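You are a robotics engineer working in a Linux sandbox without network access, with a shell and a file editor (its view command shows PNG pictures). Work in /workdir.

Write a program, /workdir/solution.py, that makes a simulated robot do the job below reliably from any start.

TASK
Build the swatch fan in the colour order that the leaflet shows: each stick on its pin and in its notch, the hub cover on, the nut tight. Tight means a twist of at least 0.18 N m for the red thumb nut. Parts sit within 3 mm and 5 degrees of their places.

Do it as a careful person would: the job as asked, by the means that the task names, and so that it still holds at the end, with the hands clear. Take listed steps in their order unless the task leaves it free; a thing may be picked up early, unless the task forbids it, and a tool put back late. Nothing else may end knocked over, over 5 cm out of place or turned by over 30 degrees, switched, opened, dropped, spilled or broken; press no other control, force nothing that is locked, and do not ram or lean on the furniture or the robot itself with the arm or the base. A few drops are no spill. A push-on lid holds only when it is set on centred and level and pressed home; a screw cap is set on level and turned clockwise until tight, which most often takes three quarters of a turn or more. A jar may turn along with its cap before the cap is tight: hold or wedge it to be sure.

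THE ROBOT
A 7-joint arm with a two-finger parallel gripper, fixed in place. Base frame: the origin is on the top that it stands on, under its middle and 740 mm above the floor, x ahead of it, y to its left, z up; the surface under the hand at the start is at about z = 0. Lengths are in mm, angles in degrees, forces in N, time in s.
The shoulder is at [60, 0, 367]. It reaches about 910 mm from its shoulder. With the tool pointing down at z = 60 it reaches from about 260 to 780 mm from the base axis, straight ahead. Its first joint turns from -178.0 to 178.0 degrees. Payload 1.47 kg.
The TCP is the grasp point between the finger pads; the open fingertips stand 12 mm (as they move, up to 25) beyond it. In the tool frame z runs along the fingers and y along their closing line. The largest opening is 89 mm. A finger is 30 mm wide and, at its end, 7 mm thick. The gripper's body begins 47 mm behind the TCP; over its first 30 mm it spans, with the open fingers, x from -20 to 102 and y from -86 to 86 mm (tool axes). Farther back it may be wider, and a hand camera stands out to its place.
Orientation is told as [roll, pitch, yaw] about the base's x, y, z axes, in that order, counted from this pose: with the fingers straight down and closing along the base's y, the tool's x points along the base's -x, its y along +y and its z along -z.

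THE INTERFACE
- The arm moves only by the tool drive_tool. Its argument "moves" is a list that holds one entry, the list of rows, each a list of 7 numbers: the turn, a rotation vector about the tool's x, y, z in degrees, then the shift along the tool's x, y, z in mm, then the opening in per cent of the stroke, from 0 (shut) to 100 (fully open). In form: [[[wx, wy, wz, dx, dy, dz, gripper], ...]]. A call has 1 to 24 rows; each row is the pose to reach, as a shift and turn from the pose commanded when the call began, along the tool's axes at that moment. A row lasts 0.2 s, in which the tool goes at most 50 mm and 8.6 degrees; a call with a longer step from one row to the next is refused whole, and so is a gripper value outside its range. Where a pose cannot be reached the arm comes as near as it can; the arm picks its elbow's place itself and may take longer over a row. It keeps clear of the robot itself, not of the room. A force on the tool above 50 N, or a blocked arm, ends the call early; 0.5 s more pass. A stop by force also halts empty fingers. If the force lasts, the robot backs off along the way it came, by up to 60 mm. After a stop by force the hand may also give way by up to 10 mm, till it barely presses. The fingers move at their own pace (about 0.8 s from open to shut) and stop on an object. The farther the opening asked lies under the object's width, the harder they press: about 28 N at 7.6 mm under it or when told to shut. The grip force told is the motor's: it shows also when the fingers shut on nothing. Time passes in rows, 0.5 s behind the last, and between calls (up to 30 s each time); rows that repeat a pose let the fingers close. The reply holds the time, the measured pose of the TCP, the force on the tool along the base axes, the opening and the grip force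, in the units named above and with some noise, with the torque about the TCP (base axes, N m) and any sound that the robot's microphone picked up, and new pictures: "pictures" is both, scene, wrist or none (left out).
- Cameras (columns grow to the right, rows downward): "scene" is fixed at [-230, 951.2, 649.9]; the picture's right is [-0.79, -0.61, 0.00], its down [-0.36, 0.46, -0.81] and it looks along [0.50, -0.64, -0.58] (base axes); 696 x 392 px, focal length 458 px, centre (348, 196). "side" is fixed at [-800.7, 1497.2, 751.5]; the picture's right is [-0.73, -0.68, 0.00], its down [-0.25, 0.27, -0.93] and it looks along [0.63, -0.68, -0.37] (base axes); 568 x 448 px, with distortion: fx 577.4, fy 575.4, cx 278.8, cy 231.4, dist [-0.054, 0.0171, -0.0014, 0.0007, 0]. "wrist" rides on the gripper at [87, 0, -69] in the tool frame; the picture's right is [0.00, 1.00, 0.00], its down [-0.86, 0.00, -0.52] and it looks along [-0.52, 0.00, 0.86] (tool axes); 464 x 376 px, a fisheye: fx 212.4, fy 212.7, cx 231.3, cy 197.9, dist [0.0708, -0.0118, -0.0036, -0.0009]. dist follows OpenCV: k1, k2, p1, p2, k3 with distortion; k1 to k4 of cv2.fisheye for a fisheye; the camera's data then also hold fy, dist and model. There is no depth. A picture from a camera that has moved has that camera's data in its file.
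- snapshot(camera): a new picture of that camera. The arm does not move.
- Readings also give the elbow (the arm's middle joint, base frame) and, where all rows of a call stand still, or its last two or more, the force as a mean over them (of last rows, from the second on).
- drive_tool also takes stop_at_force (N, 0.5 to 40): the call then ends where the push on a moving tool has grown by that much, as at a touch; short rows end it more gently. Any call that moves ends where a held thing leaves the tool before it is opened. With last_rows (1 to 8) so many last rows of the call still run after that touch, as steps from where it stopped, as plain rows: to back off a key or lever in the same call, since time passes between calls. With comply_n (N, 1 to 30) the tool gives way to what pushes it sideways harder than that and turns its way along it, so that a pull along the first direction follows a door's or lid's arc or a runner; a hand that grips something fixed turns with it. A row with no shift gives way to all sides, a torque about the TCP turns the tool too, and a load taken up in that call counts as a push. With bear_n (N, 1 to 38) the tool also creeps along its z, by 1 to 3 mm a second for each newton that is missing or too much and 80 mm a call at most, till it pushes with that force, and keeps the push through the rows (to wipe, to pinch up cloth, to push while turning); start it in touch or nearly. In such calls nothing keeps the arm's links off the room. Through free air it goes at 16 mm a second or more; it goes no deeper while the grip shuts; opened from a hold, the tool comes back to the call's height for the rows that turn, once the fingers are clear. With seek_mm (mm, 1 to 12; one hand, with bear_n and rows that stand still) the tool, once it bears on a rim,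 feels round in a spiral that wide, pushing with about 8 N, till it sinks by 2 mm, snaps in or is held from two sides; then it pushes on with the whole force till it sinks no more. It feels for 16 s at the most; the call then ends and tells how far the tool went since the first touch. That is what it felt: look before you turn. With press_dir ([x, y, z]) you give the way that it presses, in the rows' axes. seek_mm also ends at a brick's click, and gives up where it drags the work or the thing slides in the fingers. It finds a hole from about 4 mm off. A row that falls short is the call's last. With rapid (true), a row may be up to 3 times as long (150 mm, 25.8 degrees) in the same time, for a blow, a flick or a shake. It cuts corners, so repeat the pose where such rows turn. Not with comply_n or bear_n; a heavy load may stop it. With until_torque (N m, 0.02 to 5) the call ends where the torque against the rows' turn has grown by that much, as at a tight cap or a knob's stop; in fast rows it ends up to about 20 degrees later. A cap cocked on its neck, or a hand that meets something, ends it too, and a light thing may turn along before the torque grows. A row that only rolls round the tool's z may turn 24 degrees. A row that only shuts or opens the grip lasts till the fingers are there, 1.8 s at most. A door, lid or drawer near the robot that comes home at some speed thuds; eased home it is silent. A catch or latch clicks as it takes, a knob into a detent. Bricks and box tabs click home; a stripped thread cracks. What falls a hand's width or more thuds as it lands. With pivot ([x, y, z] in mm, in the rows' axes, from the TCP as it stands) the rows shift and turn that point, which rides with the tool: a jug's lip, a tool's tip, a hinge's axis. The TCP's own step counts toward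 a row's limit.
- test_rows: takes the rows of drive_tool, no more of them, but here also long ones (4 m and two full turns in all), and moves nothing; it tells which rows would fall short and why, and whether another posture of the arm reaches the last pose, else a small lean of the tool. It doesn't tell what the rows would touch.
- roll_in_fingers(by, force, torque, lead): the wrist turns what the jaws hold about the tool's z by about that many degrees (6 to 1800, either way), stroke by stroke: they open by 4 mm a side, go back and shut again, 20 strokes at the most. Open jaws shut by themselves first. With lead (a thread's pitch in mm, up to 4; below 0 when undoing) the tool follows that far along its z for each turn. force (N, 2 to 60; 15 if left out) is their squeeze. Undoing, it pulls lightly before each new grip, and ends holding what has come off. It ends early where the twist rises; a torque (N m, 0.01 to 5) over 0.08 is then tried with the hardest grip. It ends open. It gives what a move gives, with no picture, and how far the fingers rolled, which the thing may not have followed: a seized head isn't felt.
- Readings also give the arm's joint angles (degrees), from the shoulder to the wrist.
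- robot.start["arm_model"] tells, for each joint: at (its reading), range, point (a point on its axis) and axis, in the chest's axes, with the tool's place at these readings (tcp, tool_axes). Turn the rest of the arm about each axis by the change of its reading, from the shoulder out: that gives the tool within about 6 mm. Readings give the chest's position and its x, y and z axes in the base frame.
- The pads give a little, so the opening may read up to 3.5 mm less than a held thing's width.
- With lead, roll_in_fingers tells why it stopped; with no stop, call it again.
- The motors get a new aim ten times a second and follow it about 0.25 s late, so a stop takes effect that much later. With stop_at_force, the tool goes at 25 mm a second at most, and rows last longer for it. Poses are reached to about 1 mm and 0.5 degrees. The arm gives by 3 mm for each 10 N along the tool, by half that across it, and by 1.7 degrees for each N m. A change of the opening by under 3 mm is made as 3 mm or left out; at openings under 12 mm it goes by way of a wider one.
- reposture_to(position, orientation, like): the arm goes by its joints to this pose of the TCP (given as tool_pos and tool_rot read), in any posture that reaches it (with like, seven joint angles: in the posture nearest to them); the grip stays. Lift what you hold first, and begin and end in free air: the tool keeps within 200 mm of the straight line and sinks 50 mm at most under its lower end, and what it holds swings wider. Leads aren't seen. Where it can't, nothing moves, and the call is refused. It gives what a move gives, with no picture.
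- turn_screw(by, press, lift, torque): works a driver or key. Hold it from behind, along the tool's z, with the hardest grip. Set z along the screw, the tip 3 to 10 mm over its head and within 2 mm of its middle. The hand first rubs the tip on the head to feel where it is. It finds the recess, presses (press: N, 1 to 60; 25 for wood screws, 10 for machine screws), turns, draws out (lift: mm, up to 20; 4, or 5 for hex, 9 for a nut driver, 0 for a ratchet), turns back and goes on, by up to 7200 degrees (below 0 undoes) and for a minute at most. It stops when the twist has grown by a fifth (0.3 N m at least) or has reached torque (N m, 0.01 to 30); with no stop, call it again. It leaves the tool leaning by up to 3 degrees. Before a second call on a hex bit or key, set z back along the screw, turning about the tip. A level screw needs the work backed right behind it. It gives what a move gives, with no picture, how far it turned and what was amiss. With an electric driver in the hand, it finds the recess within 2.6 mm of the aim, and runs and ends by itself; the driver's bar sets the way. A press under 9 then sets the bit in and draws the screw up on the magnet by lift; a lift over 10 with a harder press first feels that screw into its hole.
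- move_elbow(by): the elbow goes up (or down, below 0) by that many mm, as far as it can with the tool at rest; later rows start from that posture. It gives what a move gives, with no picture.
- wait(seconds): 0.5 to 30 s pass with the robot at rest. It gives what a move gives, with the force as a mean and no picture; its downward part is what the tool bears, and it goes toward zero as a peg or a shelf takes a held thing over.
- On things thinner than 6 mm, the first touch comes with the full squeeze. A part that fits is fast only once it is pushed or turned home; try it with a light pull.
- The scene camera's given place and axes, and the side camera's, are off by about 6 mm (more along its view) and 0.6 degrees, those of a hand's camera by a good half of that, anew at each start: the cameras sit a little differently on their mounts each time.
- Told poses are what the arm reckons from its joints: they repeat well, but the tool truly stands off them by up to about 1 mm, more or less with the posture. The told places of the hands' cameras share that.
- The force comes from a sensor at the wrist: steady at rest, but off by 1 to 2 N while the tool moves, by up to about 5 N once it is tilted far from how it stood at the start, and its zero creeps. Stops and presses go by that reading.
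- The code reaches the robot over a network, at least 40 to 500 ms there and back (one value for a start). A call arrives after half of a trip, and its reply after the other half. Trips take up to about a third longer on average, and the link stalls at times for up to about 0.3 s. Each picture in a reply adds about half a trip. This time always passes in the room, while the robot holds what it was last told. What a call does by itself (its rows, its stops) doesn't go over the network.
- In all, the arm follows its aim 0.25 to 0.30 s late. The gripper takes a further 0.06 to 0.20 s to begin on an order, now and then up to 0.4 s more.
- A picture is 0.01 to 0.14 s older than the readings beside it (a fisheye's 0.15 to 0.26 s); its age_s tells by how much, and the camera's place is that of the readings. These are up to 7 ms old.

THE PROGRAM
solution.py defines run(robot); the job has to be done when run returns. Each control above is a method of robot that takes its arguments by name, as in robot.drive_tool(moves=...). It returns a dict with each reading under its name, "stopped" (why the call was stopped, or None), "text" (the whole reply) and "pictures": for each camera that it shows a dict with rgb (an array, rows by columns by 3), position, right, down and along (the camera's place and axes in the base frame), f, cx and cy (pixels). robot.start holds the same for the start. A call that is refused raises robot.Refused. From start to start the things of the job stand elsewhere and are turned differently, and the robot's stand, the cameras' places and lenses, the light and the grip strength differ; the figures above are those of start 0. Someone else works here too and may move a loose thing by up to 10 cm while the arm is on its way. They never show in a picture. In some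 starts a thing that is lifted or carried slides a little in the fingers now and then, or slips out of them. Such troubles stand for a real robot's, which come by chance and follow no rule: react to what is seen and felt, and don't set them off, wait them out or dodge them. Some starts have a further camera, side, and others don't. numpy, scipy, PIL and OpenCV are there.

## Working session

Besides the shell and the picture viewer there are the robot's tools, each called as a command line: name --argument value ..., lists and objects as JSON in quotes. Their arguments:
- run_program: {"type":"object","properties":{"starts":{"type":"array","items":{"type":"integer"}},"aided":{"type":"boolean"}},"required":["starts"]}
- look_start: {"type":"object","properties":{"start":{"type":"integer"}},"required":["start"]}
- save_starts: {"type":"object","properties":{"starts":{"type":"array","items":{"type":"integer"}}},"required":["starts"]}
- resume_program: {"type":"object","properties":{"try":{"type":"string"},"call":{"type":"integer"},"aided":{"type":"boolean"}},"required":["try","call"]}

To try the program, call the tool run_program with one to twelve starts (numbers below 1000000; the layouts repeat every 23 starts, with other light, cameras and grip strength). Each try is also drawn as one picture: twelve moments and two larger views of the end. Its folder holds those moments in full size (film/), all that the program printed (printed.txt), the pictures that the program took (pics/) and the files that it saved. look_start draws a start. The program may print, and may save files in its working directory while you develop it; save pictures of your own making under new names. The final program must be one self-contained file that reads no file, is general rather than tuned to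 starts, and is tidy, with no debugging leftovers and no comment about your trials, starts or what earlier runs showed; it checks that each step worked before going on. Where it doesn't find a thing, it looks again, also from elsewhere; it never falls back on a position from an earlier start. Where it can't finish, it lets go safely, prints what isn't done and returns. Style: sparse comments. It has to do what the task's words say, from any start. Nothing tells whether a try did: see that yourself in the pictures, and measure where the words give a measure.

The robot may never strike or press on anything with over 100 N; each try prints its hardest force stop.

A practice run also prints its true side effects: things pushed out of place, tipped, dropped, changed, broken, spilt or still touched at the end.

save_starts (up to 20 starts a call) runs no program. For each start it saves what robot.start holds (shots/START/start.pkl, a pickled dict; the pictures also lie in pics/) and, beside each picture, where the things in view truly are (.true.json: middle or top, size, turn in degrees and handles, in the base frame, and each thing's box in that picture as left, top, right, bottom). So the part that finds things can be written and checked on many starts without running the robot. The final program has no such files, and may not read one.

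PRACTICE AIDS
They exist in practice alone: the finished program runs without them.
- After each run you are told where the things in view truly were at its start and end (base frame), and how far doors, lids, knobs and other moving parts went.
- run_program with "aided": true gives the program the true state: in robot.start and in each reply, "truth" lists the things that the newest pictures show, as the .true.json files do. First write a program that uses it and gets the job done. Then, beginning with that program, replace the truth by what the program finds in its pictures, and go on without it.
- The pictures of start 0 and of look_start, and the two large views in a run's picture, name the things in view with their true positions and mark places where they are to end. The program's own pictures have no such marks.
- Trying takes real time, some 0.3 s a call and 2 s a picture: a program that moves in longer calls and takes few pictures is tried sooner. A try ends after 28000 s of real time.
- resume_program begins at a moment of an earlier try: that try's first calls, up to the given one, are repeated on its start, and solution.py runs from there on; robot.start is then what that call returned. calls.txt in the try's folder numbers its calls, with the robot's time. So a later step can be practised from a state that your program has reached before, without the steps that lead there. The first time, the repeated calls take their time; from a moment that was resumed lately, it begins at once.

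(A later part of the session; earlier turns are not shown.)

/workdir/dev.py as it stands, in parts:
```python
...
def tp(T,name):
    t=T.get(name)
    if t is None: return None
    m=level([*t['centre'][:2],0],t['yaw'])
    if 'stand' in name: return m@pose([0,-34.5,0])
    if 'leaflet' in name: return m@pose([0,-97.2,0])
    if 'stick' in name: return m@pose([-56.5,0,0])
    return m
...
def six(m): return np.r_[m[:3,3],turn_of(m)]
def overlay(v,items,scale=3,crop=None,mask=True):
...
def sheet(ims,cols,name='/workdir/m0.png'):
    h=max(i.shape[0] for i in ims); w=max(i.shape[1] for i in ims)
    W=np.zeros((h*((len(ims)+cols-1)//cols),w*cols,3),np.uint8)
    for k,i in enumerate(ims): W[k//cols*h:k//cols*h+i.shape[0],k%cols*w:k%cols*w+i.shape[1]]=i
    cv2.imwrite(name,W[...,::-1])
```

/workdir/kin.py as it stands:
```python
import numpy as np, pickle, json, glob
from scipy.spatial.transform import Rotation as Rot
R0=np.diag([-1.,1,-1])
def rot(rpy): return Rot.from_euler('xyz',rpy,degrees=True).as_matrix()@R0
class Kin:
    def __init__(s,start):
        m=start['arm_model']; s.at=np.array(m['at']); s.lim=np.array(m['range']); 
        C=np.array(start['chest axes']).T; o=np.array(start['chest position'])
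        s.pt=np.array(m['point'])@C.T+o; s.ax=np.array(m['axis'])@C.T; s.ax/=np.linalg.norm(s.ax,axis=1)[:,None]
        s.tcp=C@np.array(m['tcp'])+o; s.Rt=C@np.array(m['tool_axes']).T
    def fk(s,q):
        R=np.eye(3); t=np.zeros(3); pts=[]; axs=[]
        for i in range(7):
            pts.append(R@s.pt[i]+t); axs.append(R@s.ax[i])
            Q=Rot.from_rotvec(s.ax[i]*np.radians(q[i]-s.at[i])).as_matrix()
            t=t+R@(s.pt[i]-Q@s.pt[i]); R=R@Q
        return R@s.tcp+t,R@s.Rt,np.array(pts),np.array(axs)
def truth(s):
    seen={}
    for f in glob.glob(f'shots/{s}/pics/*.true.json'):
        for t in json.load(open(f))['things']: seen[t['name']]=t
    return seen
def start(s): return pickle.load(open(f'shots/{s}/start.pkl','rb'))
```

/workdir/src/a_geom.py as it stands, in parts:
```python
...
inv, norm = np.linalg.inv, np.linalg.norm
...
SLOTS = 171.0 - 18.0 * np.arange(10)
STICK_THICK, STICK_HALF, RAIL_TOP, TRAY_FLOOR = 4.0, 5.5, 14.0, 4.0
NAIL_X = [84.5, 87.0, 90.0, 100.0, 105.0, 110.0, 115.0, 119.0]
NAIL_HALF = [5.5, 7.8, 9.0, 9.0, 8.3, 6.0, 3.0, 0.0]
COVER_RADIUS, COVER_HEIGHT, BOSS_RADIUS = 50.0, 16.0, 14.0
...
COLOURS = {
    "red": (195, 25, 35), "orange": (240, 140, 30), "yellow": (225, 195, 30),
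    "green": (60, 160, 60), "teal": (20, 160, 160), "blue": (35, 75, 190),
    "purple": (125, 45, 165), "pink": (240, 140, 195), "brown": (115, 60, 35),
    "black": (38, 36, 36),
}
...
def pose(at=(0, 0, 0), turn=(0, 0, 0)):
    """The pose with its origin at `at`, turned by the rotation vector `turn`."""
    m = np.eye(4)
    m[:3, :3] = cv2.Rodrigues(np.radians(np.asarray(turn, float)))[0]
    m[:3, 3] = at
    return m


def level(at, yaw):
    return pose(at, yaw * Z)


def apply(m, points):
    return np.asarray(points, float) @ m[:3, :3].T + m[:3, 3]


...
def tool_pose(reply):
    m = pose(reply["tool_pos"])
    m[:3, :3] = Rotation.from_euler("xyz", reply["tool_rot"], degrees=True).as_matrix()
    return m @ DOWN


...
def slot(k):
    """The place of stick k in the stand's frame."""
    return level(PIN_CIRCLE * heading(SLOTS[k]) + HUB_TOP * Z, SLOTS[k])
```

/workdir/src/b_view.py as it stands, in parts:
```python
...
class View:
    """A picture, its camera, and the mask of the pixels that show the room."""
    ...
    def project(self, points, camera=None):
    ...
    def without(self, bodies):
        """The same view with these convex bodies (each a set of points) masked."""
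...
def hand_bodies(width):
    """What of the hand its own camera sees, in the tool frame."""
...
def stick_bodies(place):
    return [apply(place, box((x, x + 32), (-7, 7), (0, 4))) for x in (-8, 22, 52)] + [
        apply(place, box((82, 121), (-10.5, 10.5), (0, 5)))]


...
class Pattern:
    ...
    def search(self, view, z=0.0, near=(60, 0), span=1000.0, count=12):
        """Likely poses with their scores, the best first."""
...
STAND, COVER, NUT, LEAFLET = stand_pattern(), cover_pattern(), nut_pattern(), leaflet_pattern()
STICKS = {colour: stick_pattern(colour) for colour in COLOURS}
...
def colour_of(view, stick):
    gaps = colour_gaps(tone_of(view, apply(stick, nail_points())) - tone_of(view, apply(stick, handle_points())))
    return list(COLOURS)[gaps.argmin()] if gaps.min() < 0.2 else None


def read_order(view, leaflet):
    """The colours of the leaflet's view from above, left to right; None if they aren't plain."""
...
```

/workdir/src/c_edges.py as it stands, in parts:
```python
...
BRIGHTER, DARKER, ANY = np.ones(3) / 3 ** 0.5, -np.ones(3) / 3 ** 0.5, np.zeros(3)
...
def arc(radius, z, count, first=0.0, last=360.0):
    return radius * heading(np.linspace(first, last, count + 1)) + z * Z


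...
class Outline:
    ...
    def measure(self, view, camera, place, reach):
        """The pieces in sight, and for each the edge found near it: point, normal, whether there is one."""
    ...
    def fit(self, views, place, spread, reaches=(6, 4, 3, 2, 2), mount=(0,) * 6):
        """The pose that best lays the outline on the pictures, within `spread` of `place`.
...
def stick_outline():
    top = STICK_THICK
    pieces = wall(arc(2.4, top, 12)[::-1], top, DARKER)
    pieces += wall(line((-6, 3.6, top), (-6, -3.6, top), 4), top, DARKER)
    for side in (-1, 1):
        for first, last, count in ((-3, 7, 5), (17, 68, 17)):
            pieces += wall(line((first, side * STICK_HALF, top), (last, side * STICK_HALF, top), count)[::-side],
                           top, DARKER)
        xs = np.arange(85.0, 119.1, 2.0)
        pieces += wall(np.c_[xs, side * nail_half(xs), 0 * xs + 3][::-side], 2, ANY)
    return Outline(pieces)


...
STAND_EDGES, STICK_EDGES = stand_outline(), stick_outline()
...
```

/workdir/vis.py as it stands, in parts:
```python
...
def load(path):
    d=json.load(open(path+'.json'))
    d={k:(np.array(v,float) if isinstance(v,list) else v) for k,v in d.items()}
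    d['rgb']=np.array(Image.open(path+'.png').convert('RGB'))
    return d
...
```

run_program --starts '[21]' --aided true

```text
start 21: the program ran to its end; ended at 193 s after 117 calls; force stops 0; side effects: none; picture: runs/009_start21/film.png
truly, at the start (base frame, mm): swatch stand middle [214.0, 405.0, 27.0], turned -97.0 degrees; blue swatch stick middle [327.0, 735.0, 17.0], turned -6.0 degrees; red swatch stick middle [324.0, 701.0, 17.0], turned -6.0 degrees; black swatch stick middle [320.0, 667.0, 17.0], turned -6.0 degrees; yellow swatch stick middle [317.0, 633.0, 17.0], turned -6.0 degrees; pink swatch stick middle [313.0, 599.0, 17.0], turned -6.0 degrees; hub cover middle [203.0, 679.0, 12.0], turned -96.0 degrees; green swatch stick middle [319.0, 209.0, 17.0], turned 1.0 degrees; brown swatch stick middle [320.0, 175.0, 17.0], turned 1.0 degrees; orange swatch stick middle [321.0, 141.0, 17.0], turned 1.0 degrees; purple swatch stick middle [321.0, 107.0, 17.0], turned 1.0 degrees; teal swatch stick middle [322.0, 73.0, 17.0], turned 1.0 degrees; red thumb nut middle [221.0, 206.0, 11.0], turned 129.0 degrees; swatch fan leaflet middle [563.0, 301.0, 133.0], turned -85.0 degrees; grey swatch tray middle [277.0, 140.0, 9.0], turned -89.0 degrees; white swatch tray middle [277.0, 672.0, 9.0], turned -96.0 degrees
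truly, at the end (base frame, mm): swatch stand middle [214.0, 405.0, 27.0], turned -97.0 degrees; blue swatch stick middle [276.0, 381.0, 25.0], turned -16.0 degrees; red swatch stick middle [208.0, 507.0, 25.0], turned 74.0 degrees; black swatch stick middle [320.0, 667.0, 17.0], turned -6.0 degrees; yellow swatch stick middle [317.0, 633.0, 17.0], turned -6.0 degrees; pink swatch stick middle [313.0, 599.0, 17.0], turned -6.0 degrees; hub cover middle [203.0, 679.0, 12.0], turned -96.0 degrees; green swatch stick middle [275.0, 444.0, 25.0], turned 20.0 degrees; brown swatch stick middle [320.0, 175.0, 17.0], turned 1.0 degrees; orange swatch stick middle [321.0, 141.0, 17.0], turned 1.0 degrees; purple swatch stick middle [321.0, 107.0, 17.0], turned 1.0 degrees; teal swatch stick middle [280.0, 412.0, 25.0], turned 1.0 degrees; red thumb nut middle [221.0, 206.0, 11.0], turned 129.0 degrees; grey swatch tray middle [277.0, 140.0, 9.0], turned -89.0 degrees; swatch fan leaflet middle [563.0, 301.0, 133.0], turned -85.0 degrees; white swatch tray middle [277.0, 672.0, 9.0], turned -96.0 degrees
, -164]   [0.2, -0.4, -0.1] 10.9
hub 140.9 [70, 18, 3, 138, -1, 25, -107] [-0.65, -0.19, 0.0, -0.01, -0.07, 0.1]  [0.2, -0.4, 0.0] 10.9
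stand [0.59, -0.53, 0.27, 0.03, -0.16, 0.06] 0.82
hand [0.72, 0.57, -1.32, -0.47, 0.03, -0.38] 0.86
near 142.7 [60, 30, 2, 129, -2, 21, -117] [0.56, 0.67, 0.97, -0.07, 0.13, -0.34]  [-0.2, -0.5, 0.3] 10.9
stand [-0.34, 0.48, -0.33, 0.02, -0.03, -0.11] 0.99
hand [0.45, 0.3, -1.73, -0.49, -0.16, -0.28] 0.97
8 144.8 [60, 31, 2, 129, -2, 21, -117] [0.54, -0.02, 0.03, 0.05, 0.18, -0.07]  [0.2, -0.4, 0.1] 10.9
seat 147.1 [61, 32, 2, 129, -3, 19, -116] [-0.37, -0.04, 1.72, -0.15, -0.32, 0.33] stopped in row 7: the force on [0.7, -0.2, 0.7] 10.9
seat 148.2 [61, 32, 2, 129, -3, 19, -116] [-0.37, -0.04, 1.62, -0.15, -0.32, 0.33]  [0.4, -0.3, 0.5] 10.9
open 151.0 [61, 32, 2, 129, -3, 19, -116] [-0.47, -0.24, 1.72, -0.05, -0.32, 0.33]  [0.8, -1.1, 0.2] 16.3
laid [0.38, 0.31, -1.75, 0.16, -0.69, -0.42] 0.92
over 161.8 [66, 75, 3, 41, -4, 44, -106]   [0.1, -0.8, 0.1] 25.7
blue 0.94 blue [-1.38, 0.13, 0.0, 0.0, 0.0, -0.75] [-0.26, 0.02, -0.14, -0.09, -0.51, -0.31] 0.99
ready 163.7 [70, 80, 3, 38, -4, 47, -102] [0.25, -0.39, -0.25, -0.16, -0.11, -0.06]  [0.3, 0.6, 0.2] 25.7
[-0.15, -0.18, 0.28, -0.39, -0.03, -0.24] 0.99
down 166.8 [70, 86, 3, 31, -4, 48, -102] [0.4, 0.03, 0.26, 0.04, -0.01, 0.04]  [-0.1, -0.6, 0.2] 25.7
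shut 168.5 [70, 85, 3, 32, -4, 48, -102] [0.01, -0.53, -0.17, -0.06, -0.01, 0.04]  [0.0, -0.5, 0.3] 11.6
held [-44.54, 0.31, -17.33, -15.08, 3.31, 0.05]
up 173.5 [69, 72, 4, 43, -5, 49, -101]   [0.1, -0.6, 0.2] 11.6
hub 177.7 [75, 16, -6, 148, -35, 1, -59] [0.09, 0.23, -0.31, 0.01, 0.07, 0.22]  [0.0, -0.4, 0.3] 11.6
stand [0.37, -0.83, 0.83, 0.02, -0.05, 0.0] 0.89
hand [-0.64, -0.81, 0.9, 1.44, 0.36, 0.19] 0.97
near 179.5 [66, 28, -11, 144, -41, -10, -66] [-0.21, 0.39, 0.03, 0.07, 0.03, 0.11]  [-0.1, -0.4, 0.3] 11.6
stand [-0.25, 0.97, -0.77, -0.09, -0.01, 0.01] 0.98
hand [-0.28, -0.67, -0.22, 0.31, 0.02, 0.18] 1.0
8 181.6 [66, 29, -12, 144, -41, -10, -66] [-0.77, -0.59, 0.03, 0.04, 0.11, -0.04]  [-0.1, -0.6, 0.3] 11.6
seat 183.7 [70, 31, -15, 144, -40, -13, -66] [0.18, -0.36, -0.38, -0.36, -0.18, -0.12] stopped in row 7: the force on [0.2, -0.7, 0.9] 11.6
seat 184.7 [70, 31, -15, 144, -40, -13, -66] [0.21, -0.27, -0.36, -0.26, -0.18, -0.12]  [0.2, -0.6, 0.7] 11.6
open 187.4 [70, 31, -15, 144, -40, -13, -66] [0.21, -0.27, -0.36, -0.26, -0.18, -0.12]  [0.1, -0.5, 0.3] 17.2
laid [0.14, 0.71, -0.82, -1.01, -0.19, -0.33] 0.99
```

```bash
cd /workdir; cat runs/009_start21/printed.txt | head -50; cat >> dev.py <<'E'
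def logviews(run):
    out=[]
    for tag,r,mount in pickle.load(open(glob.glob(f'/workdir/runs/{run}_*')[0]+'/log.pkl','rb')):
        v=View(r['pictures']['wrist']); v.pose=v.told@mount; v.tool=tool_pose(r); v.width=r['width']; v.tag=tag
        v=v.without([apply(v.tool,b) for b in hand_bodies(r['width'])]); v.truth={t['name']:t for t in r.get('truth') or []}
        out.append(v)
    return out
E
cat > t1.py <<'E'
from dev import *
V=logviews('009'); print([v.tag for v in V])
sel=[v for v in V if v.tag.split()[0] in('green','blue') and v.tag.split()[1] in('over','shut','hub','near','seat','left')]
sheet([cv2.resize(v.rgb.astype(np.uint8)[20:350,80:384],None,fx=1.6,fy=1.6,interpolation=cv2.INTER_CUBIC) for v in sel],4)
E
python t1.py
```

```text
cal 25.3 [72, 13, 1, 138, -1, 28, -119] [0.18, -0.06, 0.4, -0.1, -0.1, 0.11]  [-0.1, -0.2, 0.0] 88.7
[178.85, 409.77, 0.17, -0.04, 0.06, -97.66] 0.9298842750170184 [-0.0, 0.9, 6.74, -0.16, 0.37, 0.21]
over 45.3 [65, 75, 3, 37, -3, 58, -107]   [0.1, -0.4, 0.0] 25.7
red 0.95 red [-1.61, -0.78, 0.0, 0.0, 0.0, 0.0] [-0.99, 0.13, -0.47, -0.14, -0.94, -0.28] 0.99
ready 47.1 [69, 77, 3, 41, -4, 54, -102] [-0.04, -0.72, 0.3, 0.01, -0.1, 0.2]  [0.2, -0.4, 0.0] 25.7
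[-0.74, 0.03, -0.69, -0.4, -0.55, -0.26] 0.99
down 50.0 [69, 82, 3, 36, -4, 55, -102] [0.01, 0.74, -0.45, 0.09, -0.03, -0.28]  [-0.1, -0.2, 0.0] 25.7
shut 51.7 [69, 82, 3, 36, -4, 55, -102] [0.09, 0.37, 0.0, 0.09, -0.04, -0.18]  [0.0, -0.2, 0.0] 11.2
held [-44.48, -0.42, -18.4, -7.6, 1.25, -0.14]
up 56.7 [69, 70, 4, 45, -4, 58, -102]   [0.0, -0.3, -0.2] 11.2
hub 63.9 [72, 17, 0, 138, 19, 24, 162] [-0.13, -0.29, -0.27, 0.16, -0.14, -0.12]  [0.0, -0.1, -0.2] 11.2
stand [-0.62, 0.23, 0.13, -0.05, -0.04, -0.02] 0.85
hand [0.61, 0.82, 0.67, -0.43, 0.21, 0.16] 0.94
near 65.7 [72, 36, 0, 117, 18, 26, 162] [0.23, 0.09, 0.49, -0.2, 0.02, -0.12]  [-0.2, -0.3, -0.3] 11.2
stand [0.15, 0.27, -0.67, 0.14, 0.32, 0.23] 0.98
hand [0.72, 0.67, 0.09, -1.24, 0.25, 0.04] 1.0
8 67.8 [72, 37, 0, 117, 18, 26, 162] [0.22, -0.21, -0.05, 0.02, 0.38, 0.11]  [-0.1, -0.2, -0.1] 11.2
seat 69.9 [72, 38, 1, 117, 19, 24, 162] [-0.51, 0.09, 0.11, 0.02, -0.32, 0.02] stopped in row 7: the force on [-0.2, -0.5, 0.4] 11.2
seat 71.0 [72, 38, 1, 117, 19, 24, 162] [-0.48, 0.19, 0.13, 0.02, -0.32, 0.02]  [-0.1, -0.2, 0.1] 11.2
open 73.7 [72, 38, 1, 117, 19, 24, 162] [-0.58, 0.22, 0.13, 0.02, -0.32, 0.02]  [-0.1, -0.3, 0.0] 16.8
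laid [0.36, 0.53, -0.3, 0.02, -0.03, -0.24] 0.99
over 88.4 [29, 10, 5, 150, -2, 20, -145]   [0.0, -0.4, -0.1] 25.7
green 0.94 green [-1.09, 1.51, 0.0, 0.0, 0.0, -0.62] [-0.63, 0.52, 0.32, 0.02, -0.85, 0.01] 0.98
ready 90.1 [38, 16, 1, 158, -3, 6, -138] [0.07, -0.5, 0.62, -0.1, -0.2, 0.01]  [0.1, -0.5, 0.0] 25.7
[-0.48, 0.37, 0.08, 0.17, -0.3, -0.01] 0.99
down 93.1 [38, 22, 1, 156, -4, 2, -138] [-0.49, -0.15, 0.28, -0.0, 0.2, 0.09]  [0.1, -0.4, 0.3] 25.7
shut 94.8 [38, 22, 1, 156, -4, 2, -138] [-0.38, -0.25, 0.38, -0.0, 0.2, 0.09]  [0.0, -0.4, 0.5] 10.9
held [-44.82, 0.18, -19.57, 0.17, -0.5, 0.09]
up 99.8 [34, 3, 6, 159, 0, 19, -140]   [0.1, -0.4, 0.1] 10.9
hub 104.0 [71, 18, 3, 138, -1, 25, -125] [0.22, -0.32, 0.23, -0.03, 0.15, 0.16]  [0.2, -0.1, 0.0] 10.9
stand [0.36, -0.65, 0.53, 0.12, -0.05, 0.05] 0.82
hand [1.24, 0.34, -1.9, -0.41, -0.32, -0.22] 0.89
near 105.8 [63, 33, 2, 124, -3, 23, -133] [-0.28, 0.41, -0.18, -0.02, -0.16, -0.29]  [-0.4, -0.3, 0.2] 10.9
stand [-0.57, 0.77, -0.26, -0.02, 0.03, -0.17] 0.99
hand [1.24, 0.46, -1.82, -0.44, -0.4, -0.33] 1.0
8 107.9 [63, 33, 2, 124, -3, 23, -133] [-0.37, 0.83, -0.0, 0.18, 0.24, -0.14]  [-0.2, -0.3, -0.1] 10.9
seat 110.2 [63, 34, 2, 124, -3, 21, -132] [-0.35, -0.13, 1.9, 0.08, -0.26, 0.36] stopped in row 7: the force on [0.8, 0.2, 0.6] 10.9
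seat 111.3 [63, 34, 2, 124, -3, 21, -132] [-0.35, -0.13, 1.8, 0.08, -0.26, 0.36]  [0.4, -0.1, 0.3] 10.9
open 114.1 [63, 34, 2, 124, -3, 21, -132] [0.03, -0.31, 1.39, 0.08, -0.26, 0.36]  [-0.1, -0.4, 0.2] 16.8
laid [0.03, 0.1, -1.4, 0.14, -0.47, -0.64] 0.99
over 125.2 [22, 3, -8, 161, 1, 16, -168]   [-0.1, -0.4, -0.1] 25.7
teal 0.93 teal [-1.08, -1.15, 0.0, 0.0, 0.0, 0.87] [-0.57, 0.39, 0.28, -0.05, -0.95, -0.01] 0.99
ready 126.8 [16, 11, 1, 169, 1, 0, -165] [-0.08, 0.34, 0.08, -0.1, 0.2, 0.09]  [0.4, -0.2, 0.3] 25.7
[-0.46, 0.4, -0.23, -0.15, -0.64, 0.03] 0.97
down 129.7 [16, 18, 1, 167, 0, -5, -165] [-0.17, -0.0, -0.33, -0.1, 0.3, 0.13]  [0.1, -0.2, 0.2] 25.7
shut 131.3 [18, 18, -1, 168, 1, -6, -165] [-0.07, 0.1, -0.43, 0.3, 0.0, 0.13]  [0.0, -0.3, 0.7] 10.9
held [-44.57, -0.09, -20.23, 0.15, -0.64, 0.13]
up 136.2 [16, -7, 1, 171, 0, 16, -164]   [0.2, -0.4, -0.1] 10.9
hub 140.9 [70, 18, 3, 138, -1, 25, -107] [-0.65, -0.19, 0.0, -0.01, -0.07, 0.1]  [0.2, -0.4, 0.0] 10.9
stand [0.59, -0.53, 0.27, 0.03, -0.16, 0.06] 0.82
['cal', 'cal', 'cal', 'cal', 'cal', 'cal', 'leaf', 'leaf', 'red over', 'red ready', 'red shut', 'red up', 'red hub', 'red near', 'red seat', 'red open', 'red left', 'green over', 'green ready', 'green shut', 'green up', 'green hub', 'green near', 'green seat', 'green open', 'green left', 'teal over', 'teal ready', 'teal shut', 'teal up', 'teal hub', 'teal near', 'teal seat', 'teal open', 'teal left', 'blue over', 'blue ready', 'blue shut', 'blue up', 'blue hub', 'blue near', 'blue seat', 'blue open', 'blue left']
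```

View /workdir/m0.png

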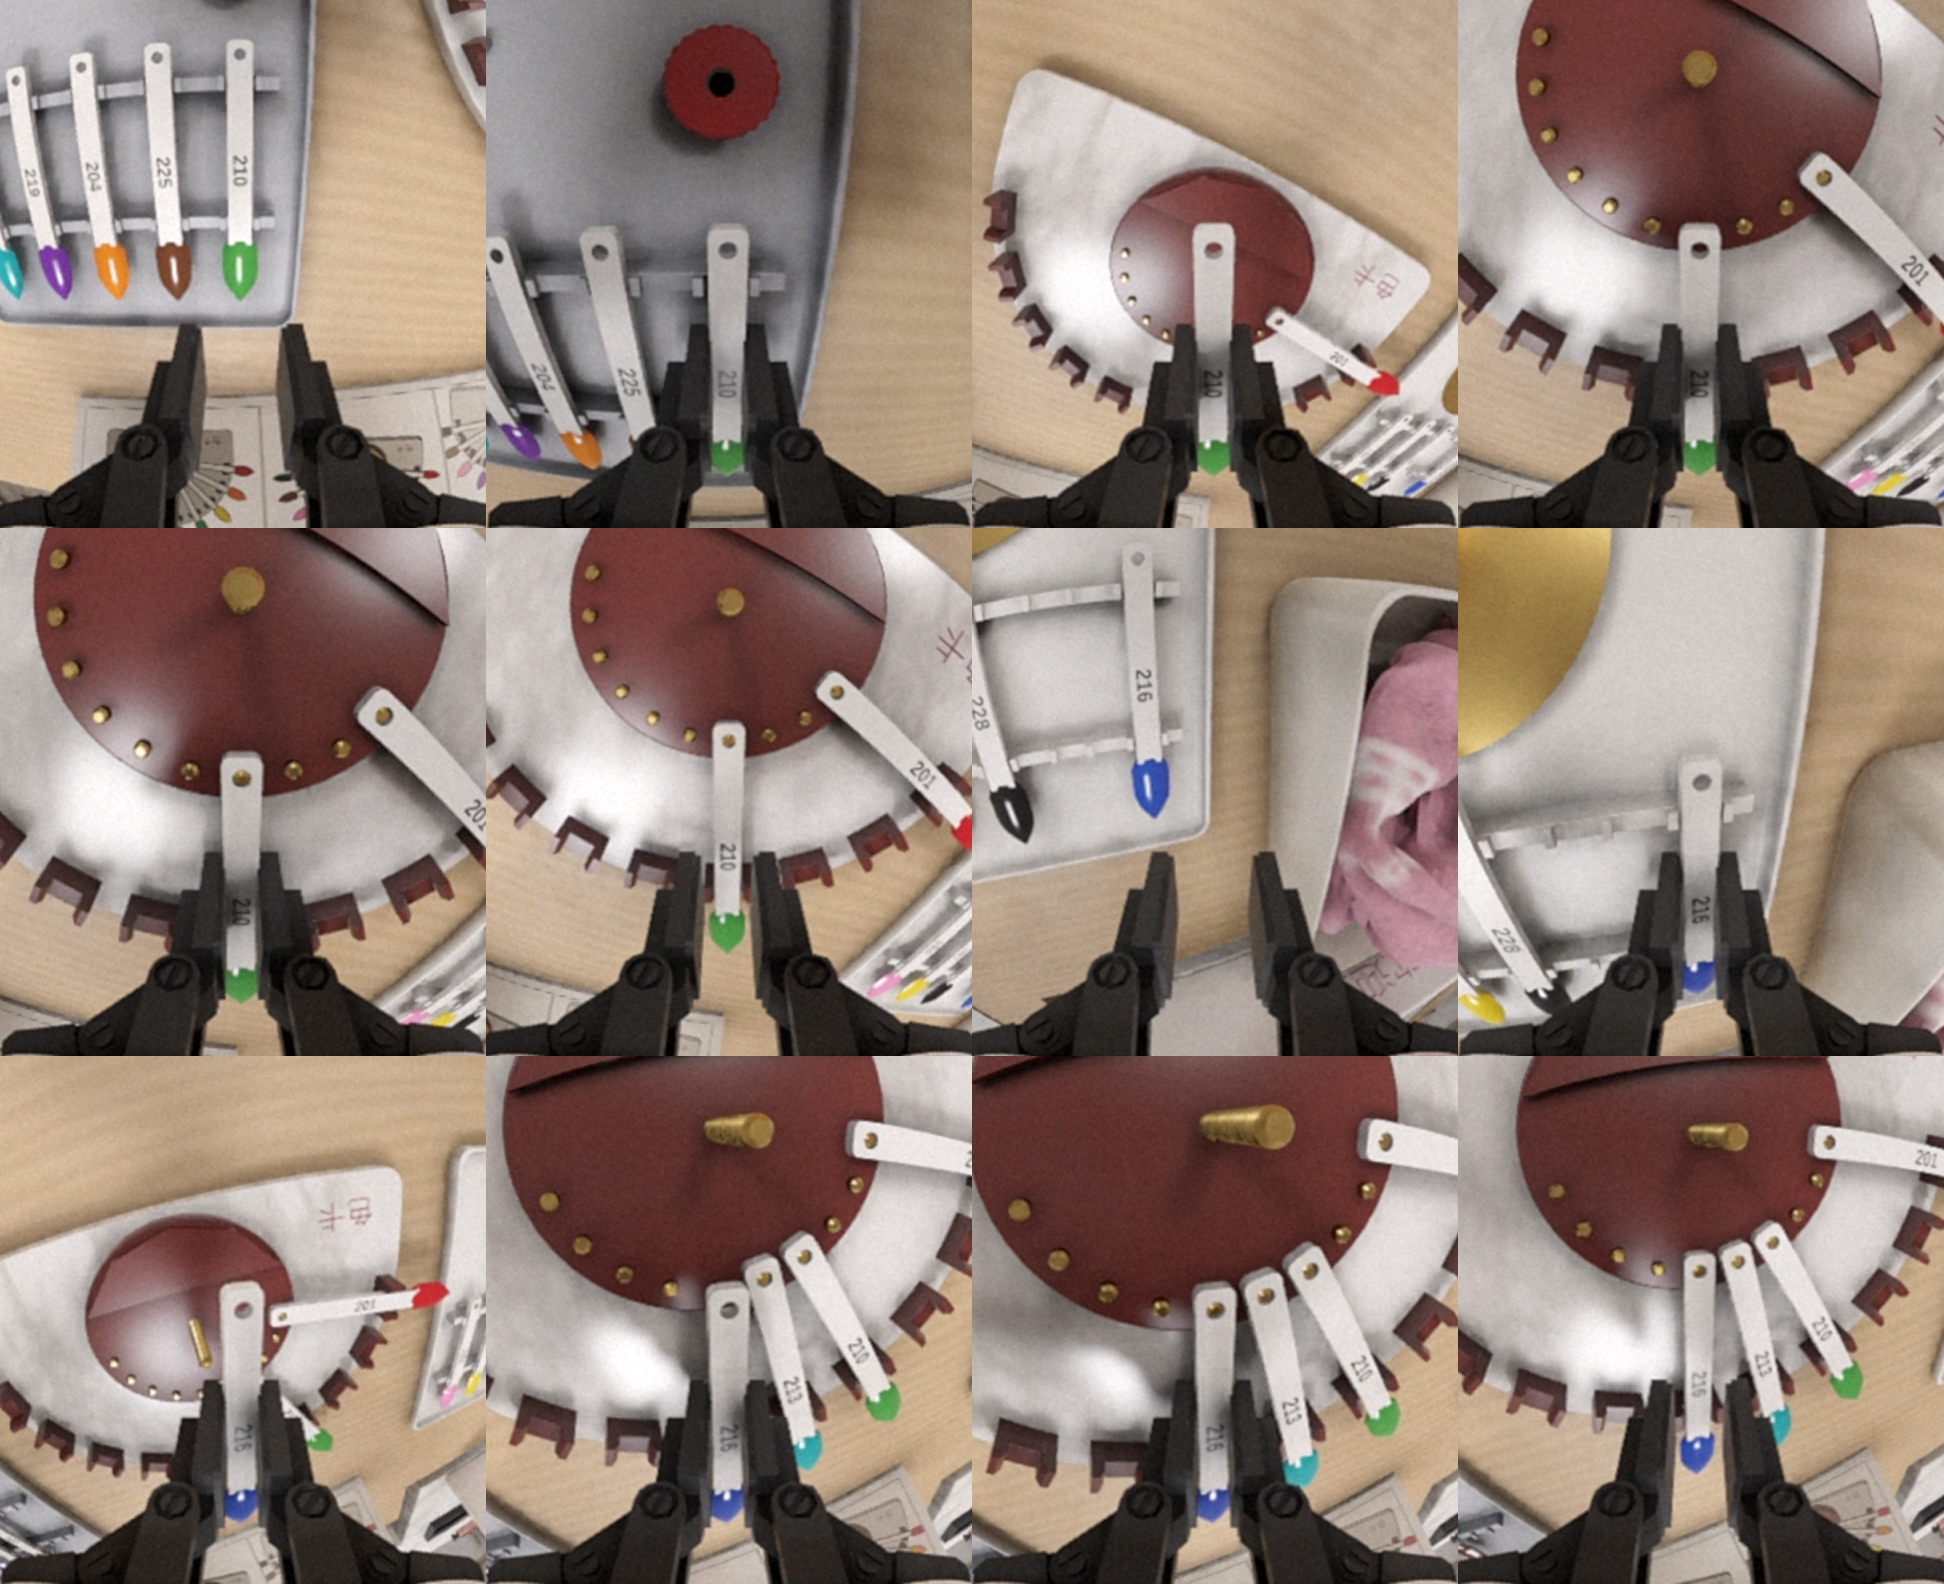

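```bash
cd /workdir; cat > t2.py <<'E'
from dev import *
V=logviews('009'); D={v.tag:v for v in V}
stand=level((178.85,409.77,0),-97.66)
ims=[]; R={}
O=STICK_EDGES
def resid(v,place,key):
    eye=apply(inv(place),v.pose[:3,3])
    p,uv,n,ok=O.measure(v,v.pose,place,2)
    for a,b,c,k in zip(p,uv,n,ok):
        i=norm(O.tops[:,:2]-a[:2],axis=1).argmin()
        u0=v.project(apply(place,a)); u1=v.project(apply(place,a+O.outward[i]))
        if k: R.setdefault(key,{}).setdefault(i,[]).append(((b-u0)@c)/((u1-u0)@c))
for c,k in (('red',0),('green',3),('teal',4),('blue',5)):
    st=pose(14*Z)@tp(D[c+' over'].truth,c+' swatch stick')
    for t in ('over','ready'):
        v=D[c+' '+t]; f=O.fit([v],st,(3,3,.01,.01,.01,3)); resid(v,f.place,t)
        if t=='over': ims.append(overlay(v,[(O,f.place)],5,(apply(f.place,(56,0,4)),50,190),False))
    for t in ('open','left'):
        v=D[c+' '+t]; s=STAND_EDGES.fit([v.without([b for j in (0,3,4,5) if j<=k for b in stick_bodies(stand@slot(j))])],stand,(3,3,1.5,.2,.2,2)).place
        f=O.fit([v],s@slot(k),(3,3,.01,.01,.01,3)); resid(v,f.place,t); print(c,t,six(inv(s@slot(k))@f.place))
        if t=='left': ims.append(overlay(v,[(O,f.place)],5,(apply(f.place,(45,0,4)),50,190),False))
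for i in range(len(O.tops)):
    if O.tops[i,1]>=-0.01 and (O.tops[i,0]<20 or O.tops[i,0]>80 or i%4==0):
        j=norm(O.tops-O.tops[i]*[1,-1,1],axis=1).argmin()
        print(O.tops[i,:2],*['%6.2f'%np.median(R[t].get(i,[])+R[t].get(j,[])) if i in R[t] or j in R[t] else '      ' for t in R])
sheet(ims,8)
E
python t2.py
```

```text
red open [ 0.3   0.03 -0.   -0.    0.   -0.16]
red left [ 0.21  0.06 -0.   -0.    0.   -0.19]
green open [-0.45  0.05 -0.   -0.    0.   -0.57]
green left [-0.5  -0.03  0.    0.   -0.   -0.6 ]
teal open [-0.31  0.34 -0.    0.    0.   -0.45]
teal left [-0.43  0.2   0.    0.   -0.   -0.41]
blue open [-0.29  0.29 -0.   -0.    0.   -0.13]
blue left [-0.36  0.39 -0.   -0.    0.   -0.33]
[-2.24  0.6 ]  -0.21  -0.09  -0.07  -0.10
[-1.64  1.64]  -0.20  -0.11  -0.10  -0.07
[-0.6   2.24]  -0.10  -0.09  -0.10  -0.10
[0.6  2.24]  -0.06  -0.06  -0.20  -0.10
[1.64 1.64]  -0.01  -0.13  -0.22  -0.15
[2.24 0.6 ]  -0.05  -0.19  -0.21  -0.25
[-6.   2.7]   0.07   0.01  -0.09   0.05
[-6.   0.9]   0.15   0.05  -0.06   0.08
[6.  5.5]  -0.16  -0.16  -0.18  -0.21
[4.  5.5]  -0.20  -0.15  -0.17  -0.21
[2.  5.5]  -0.11  -0.16  -0.16  -0.22
[0.  5.5]  -0.25  -0.17  -0.15  -0.24
[-2.   5.5]  -0.22  -0.18  -0.18  -0.22
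[66.5  5.5]   0.07   0.01   0.00   0.02
[54.5  5.5]  -0.08  -0.05  -0.13   0.02
[42.5  5.5]  -0.16  -0.01  -0.03  -0.10
[30.5  5.5]  -0.09  -0.11  -0.06  -0.13
[18.5  5.5]  -0.11  -0.17  -0.15  -0.04
[118.     0.75]   0.57  -0.24  -0.78   0.10
[116.     2.25]   0.56  -0.20  -0.69  -0.01
[114.    3.6]   0.63   0.01  -0.54  -0.00
[112.    4.8]   0.78   0.27  -0.43   0.06
[110.     5.93]   0.86   0.29  -0.37   0.13
[108.     6.92]   0.72   0.27  -0.31   0.24
[106.     7.84]   0.48   0.20  -0.26   0.24
[104.     8.44]   0.23   0.07  -0.16   0.06
[102.     8.72]   0.19   0.04  -0.15   0.07
[100.     8.93]   0.06  -0.06  -0.11  -0.11
[98.  9.]   0.02  -0.10  -0.00  -0.04
[96.  9.]  -0.06  -0.06   0.08  -0.04
[94.  9.]  -0.08   0.00         -0.13
[92.  9.]  -0.03  -0.01         -0.21
[90.   8.8]   0.13   0.10   0.51       
[88.   8.2]   0.18   0.26   0.47   0.31
[86.    6.88]  -0.70   0.56   0.91   0.74
```

View /workdir/m0.png

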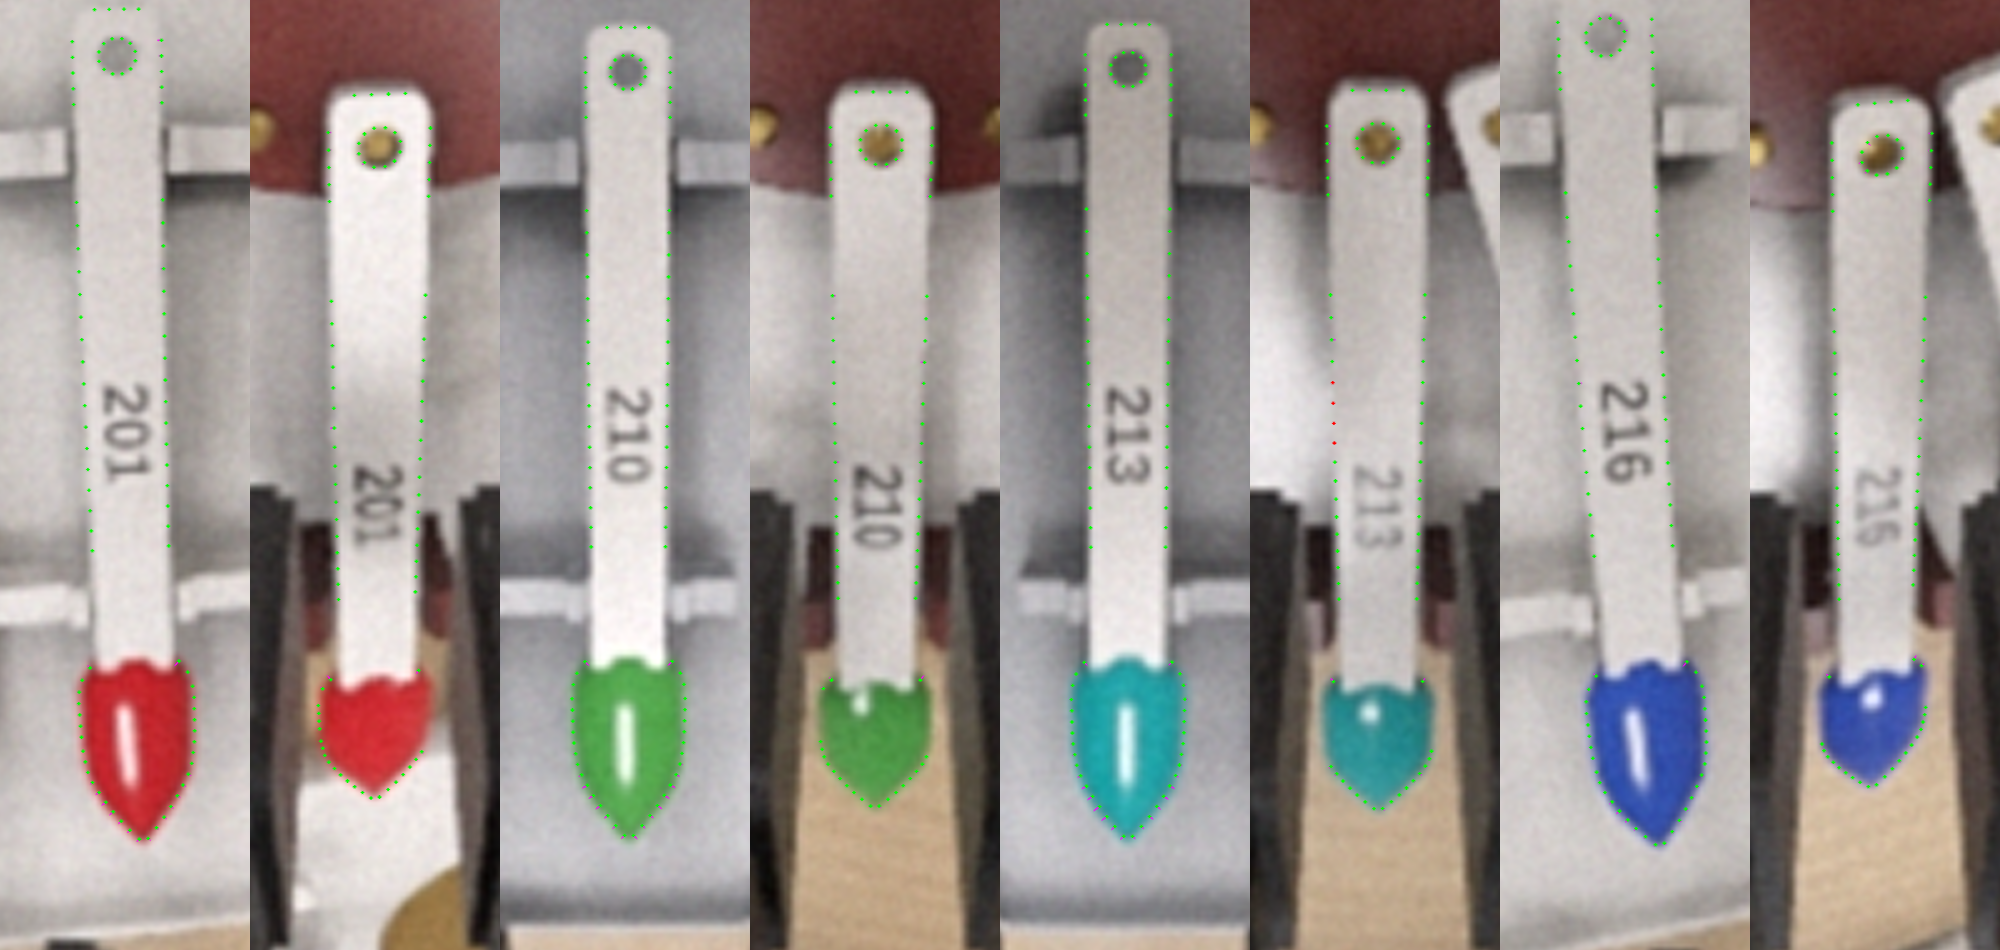

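```bash
cd /workdir; python - <<'E'
p='/workdir/src/a_geom.py'; s=open(p).read()
s=s.replace("NAIL_X = [84.5, 87.0, 90.0, 100.0, 105.0, 110.0, 115.0, 119.0]","NAIL_X = [85.0, 88.0, 92.0, 100.0, 106.0, 111.0, 116.0, 121.0]")
s=s.replace("NAIL_HALF = [5.5, 7.8, 9.0, 9.0, 8.3, 6.0, 3.0, 0.0]","NAIL_HALF = [6.0, 8.3, 9.0, 9.1, 8.6, 7.0, 4.0, 0.0]")
s=s.replace("4.0, 5.5, 14.0, 4.0","4.0, 5.35, 14.0, 4.0")
open(p,'w').write(s)
p='/workdir/src/c_edges.py'; s=open(p).read()
s=s.replace("arc(2.4, top","arc(2.5, top").replace("np.arange(85.0, 119.1, 2.0)","np.arange(89.0, 121.1, 2.0)").replace("0 * xs + 3][::-side], 2, ANY)","0 * xs + 1.2][::-side], 1.2, ANY)")
open(p,'w').write(s)
E
python t2.py | tail -32; cat > t3.py <<'E'
from dev import *
V=logviews('009'); D={v.tag:v for v in V}
stand=level((178.85,409.77,0),-97.66); O=STICK_EDGES
for c,k in (('red',0),('green',3),('teal',4),('blue',5)):
    v=D[c+' seat']; s=STAND_EDGES.fit([v.without([b for j in (0,3,4,5) if j<=k for b in stick_bodies(stand@slot(j))])],stand,(3,3,1.5,.2,.2,2)).place
    held=inv(v.tool)@s@slot(k)
    for t in ('shut','up','hub','near','seat'):
        v=D[c+' '+t]; f=O.fit([v],v.tool@held,(3,1,3,2,3,1)); print(c,t,six(inv(v.tool@held)@f.place),'%.2f'%f.share)
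T={}
for v in V[:8]: T.update(v.truth)
for c in COLOURS:
    t=tp(T,c+' swatch stick'); o='%7s'%c
    for v in V[:6]:
        f=STICKS[c].search(v,14); 
        g=[(s,p) for s,p in f if norm((p-t)[:2,3])<15]; b=[s for s,p in f if norm((p-t)[:2,3])>=15]
        o+=' | %2d/%2d %6s'%(g[0][0]*100 if g else 0,b[0]*100 if b else 0,colour_of(v,g[0][1]) if g else '')
    print(o)
for name,pat,z in (('swatch stand',STAND,0),('swatch fan leaflet',LEAFLET,0),('hub cover',COVER,4),('red thumb nut',NUT,4)):
    t=tp(T,name); o='%7s'%name[-7:]
    for v in V[:8]:
        f=pat.search(v,z); g=[(s,p) for s,p in f if norm((p-t)[:2,3])<15]; b=[s for s,p in f if norm((p-t)[:2,3])>=15]
        o+=' | %2d/%2d'%(g[0][0]*100 if g else 0,b[0]*100 if b else 0)
    print(o)
t=tp(T,'swatch fan leaflet')
for v in V[6:8]:
    s,p=LEAFLET.search(v,0,apply(t,LEAFLET.eye),80)[0]; print(s,six(inv(t)@p),read_order(v,p))
sheet([v.rgb.astype(np.uint8) for v in V[:8]],4)
E
python t3.py
```

```text
[-0.62  2.33]  -0.01   0.01  -0.08  -0.03
[0.63 2.33]   0.00   0.05  -0.11  -0.05
[1.71 1.71]   0.04  -0.02  -0.05  -0.03
[2.33 0.62]  -0.03  -0.04  -0.02  -0.12
[-6.   2.7]   0.02   0.06  -0.02   0.09
[-6.   0.9]   0.03   0.12   0.04   0.12
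[6.   5.35]  -0.04  -0.01  -0.03  -0.06
[4.   5.35]  -0.04   0.02  -0.02  -0.06
[2.   5.35]   0.04  -0.01  -0.06  -0.06
[0.   5.35]  -0.10  -0.02  -0.06  -0.08
[-2.    5.35]  -0.10  -0.00  -0.10  -0.12
[63.5   5.35]   0.13   0.13   0.14   0.18
[51.5   5.35]   0.11   0.09   0.11   0.16
[39.5   5.35]   0.04   0.11   0.09   0.02
[27.5   5.35]   0.03   0.05   0.00  -0.02
[18.5   5.35]   0.03   0.00   0.05   0.12
[120.    0.8]   0.12   0.16   0.18   0.47
[118.    2.4]   0.08   0.21   0.09   0.25
[116.    3.9]  -0.04   0.28   0.03   0.08
[114.    5.2]   0.10   0.27   0.02   0.03
[112.    6.4]   0.11   0.20  -0.06   0.03
[110.     7.32]   0.08   0.29   0.01   0.14
[108.     7.96]   0.22   0.33   0.17   0.29
[106.     8.48]   0.11   0.29   0.16   0.25
[104.     8.77]   0.13   0.17   0.13   0.21
[102.     8.93]   0.13   0.12   0.01   0.06
[100.     9.05]   0.11   0.07  -0.07   0.09
[98.    9.07]   0.01   0.03  -0.04   0.09
[96.    9.05]  -0.01   0.13         -0.02
[94.    9.02]   0.02   0.16         -0.11
[92.    8.92]   0.21   0.19         -0.08
[90.    8.65]   0.27   0.15   0.43   0.31
red shut [-0.37 -0.01  0.95 -0.14  0.31 -0.03] 1.00
red up [-0.83  0.05  1.91  0.23  0.61 -0.19] 0.61
red hub [ 0.21  0.27  1.19  0.17 -0.01  0.28] 0.94
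red near [ 0.27  0.11  0.75 -0.04  0.05  0.06] 1.00
red seat [0.15 0.06 0.67 0.34 0.23 0.07] 1.00
green shut [-0.15  0.05 -1.17  0.13 -1.11 -0.3 ] 0.94
green up [-0.95 -0.26  0.47 -0.29 -0.45 -0.61] 0.58
green hub [-0.14  0.13 -1.45 -0.18 -0.96 -0.24] 0.92
green near [-0.01  0.26 -1.38 -0.15 -1.   -0.35] 1.00
green seat [ 0.15 -0.02 -0.79  0.05 -0.69 -0.36] 1.00
teal shut [ 0.44  0.22 -0.68 -0.13 -0.59 -0.45] 0.97
teal up [-0.65  0.32  0.71 -0.18  0.17 -0.45] 0.75
teal hub [ 0.28  0.37 -0.44 -0.2  -0.31 -0.43] 0.86
teal near [-0.09  0.09 -0.53 -0.24 -0.38 -0.36] 1.00
teal seat [ 0.09  0.17 -0.58  0.01 -0.23 -0.4 ] 1.00
blue shut [ 0.1  -0.18  0.37  0.06 -0.36  0.21] 0.94
blue up [-0.04 -0.47  0.33  0.13 -0.45  0.36] 0.67
blue hub [-0.53 -0.66  1.32  0.87 -0.25  0.26] 0.86
blue near [ 0.01 -0.44 -0.05  0.33 -0.67  0.22] 0.97
blue seat [-0.07  0.08 -0.22 -0.07 -0.66  0.2 ] 0.97
    red |  0/78        |  0/80        | 77/77   pink | 79/65   pink |  0/77        |  0/75       
 orange | 70/69  brown | 70/67  brown |  0/69        |  0/65        |  0/59        |  0/61       
 yellow | 80/65   None |  0/65        | 81/70 yellow | 76/70 yellow |  0/50        |  0/48       
  green | 78/67   None | 71/71   None |  0/ 0        |  0/ 0        |  0/52        | 69/59   None
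   teal |  0/66        |  0/57        |  0/56        |  0/57        |  0/56        |  0/61       
   blue |  0/58        |  0/58        | 77/75   None | 77/57   None |  0/ 0        |  0/49       
 purple | 72/67   pink |  0/70        |  0/61        |  0/55        |  0/ 0        |  0/55       
   pink | 81/67   pink |  0/56        | 82/69   pink | 70/66   pink |  0/59        |  0/58       
  brown |  0/76        |  0/81        |  0/74        |  0/75        |  0/77        |  0/75       
  black |  0/78        |  0/68        | 79/77  black | 80/73  black |  0/82        |  0/78       
h stand | 86/42 | 93/35 | 91/32 | 82/29 | 89/26 | 81/45 |  0/38 |  0/50
leaflet | 75/62 | 84/70 |  0/58 |  0/46 |  0/45 |  0/46 | 92/73 | 92/68
b cover | 92/42 |  0/37 | 93/34 |  0/34 |  0/34 | 92/30 |  0/32 |  0/47
umb nut | 94/77 | 92/59 | 96/72 |  0/65 | 85/58 | 91/62 |  0/67 |  0/66
0.922297166568049 [ 0.31  0.2   0.    0.    0.   -0.12] None
0.9270656642992353 [ 0.34 -0.87  0.    0.    0.   -0.  ] None
```

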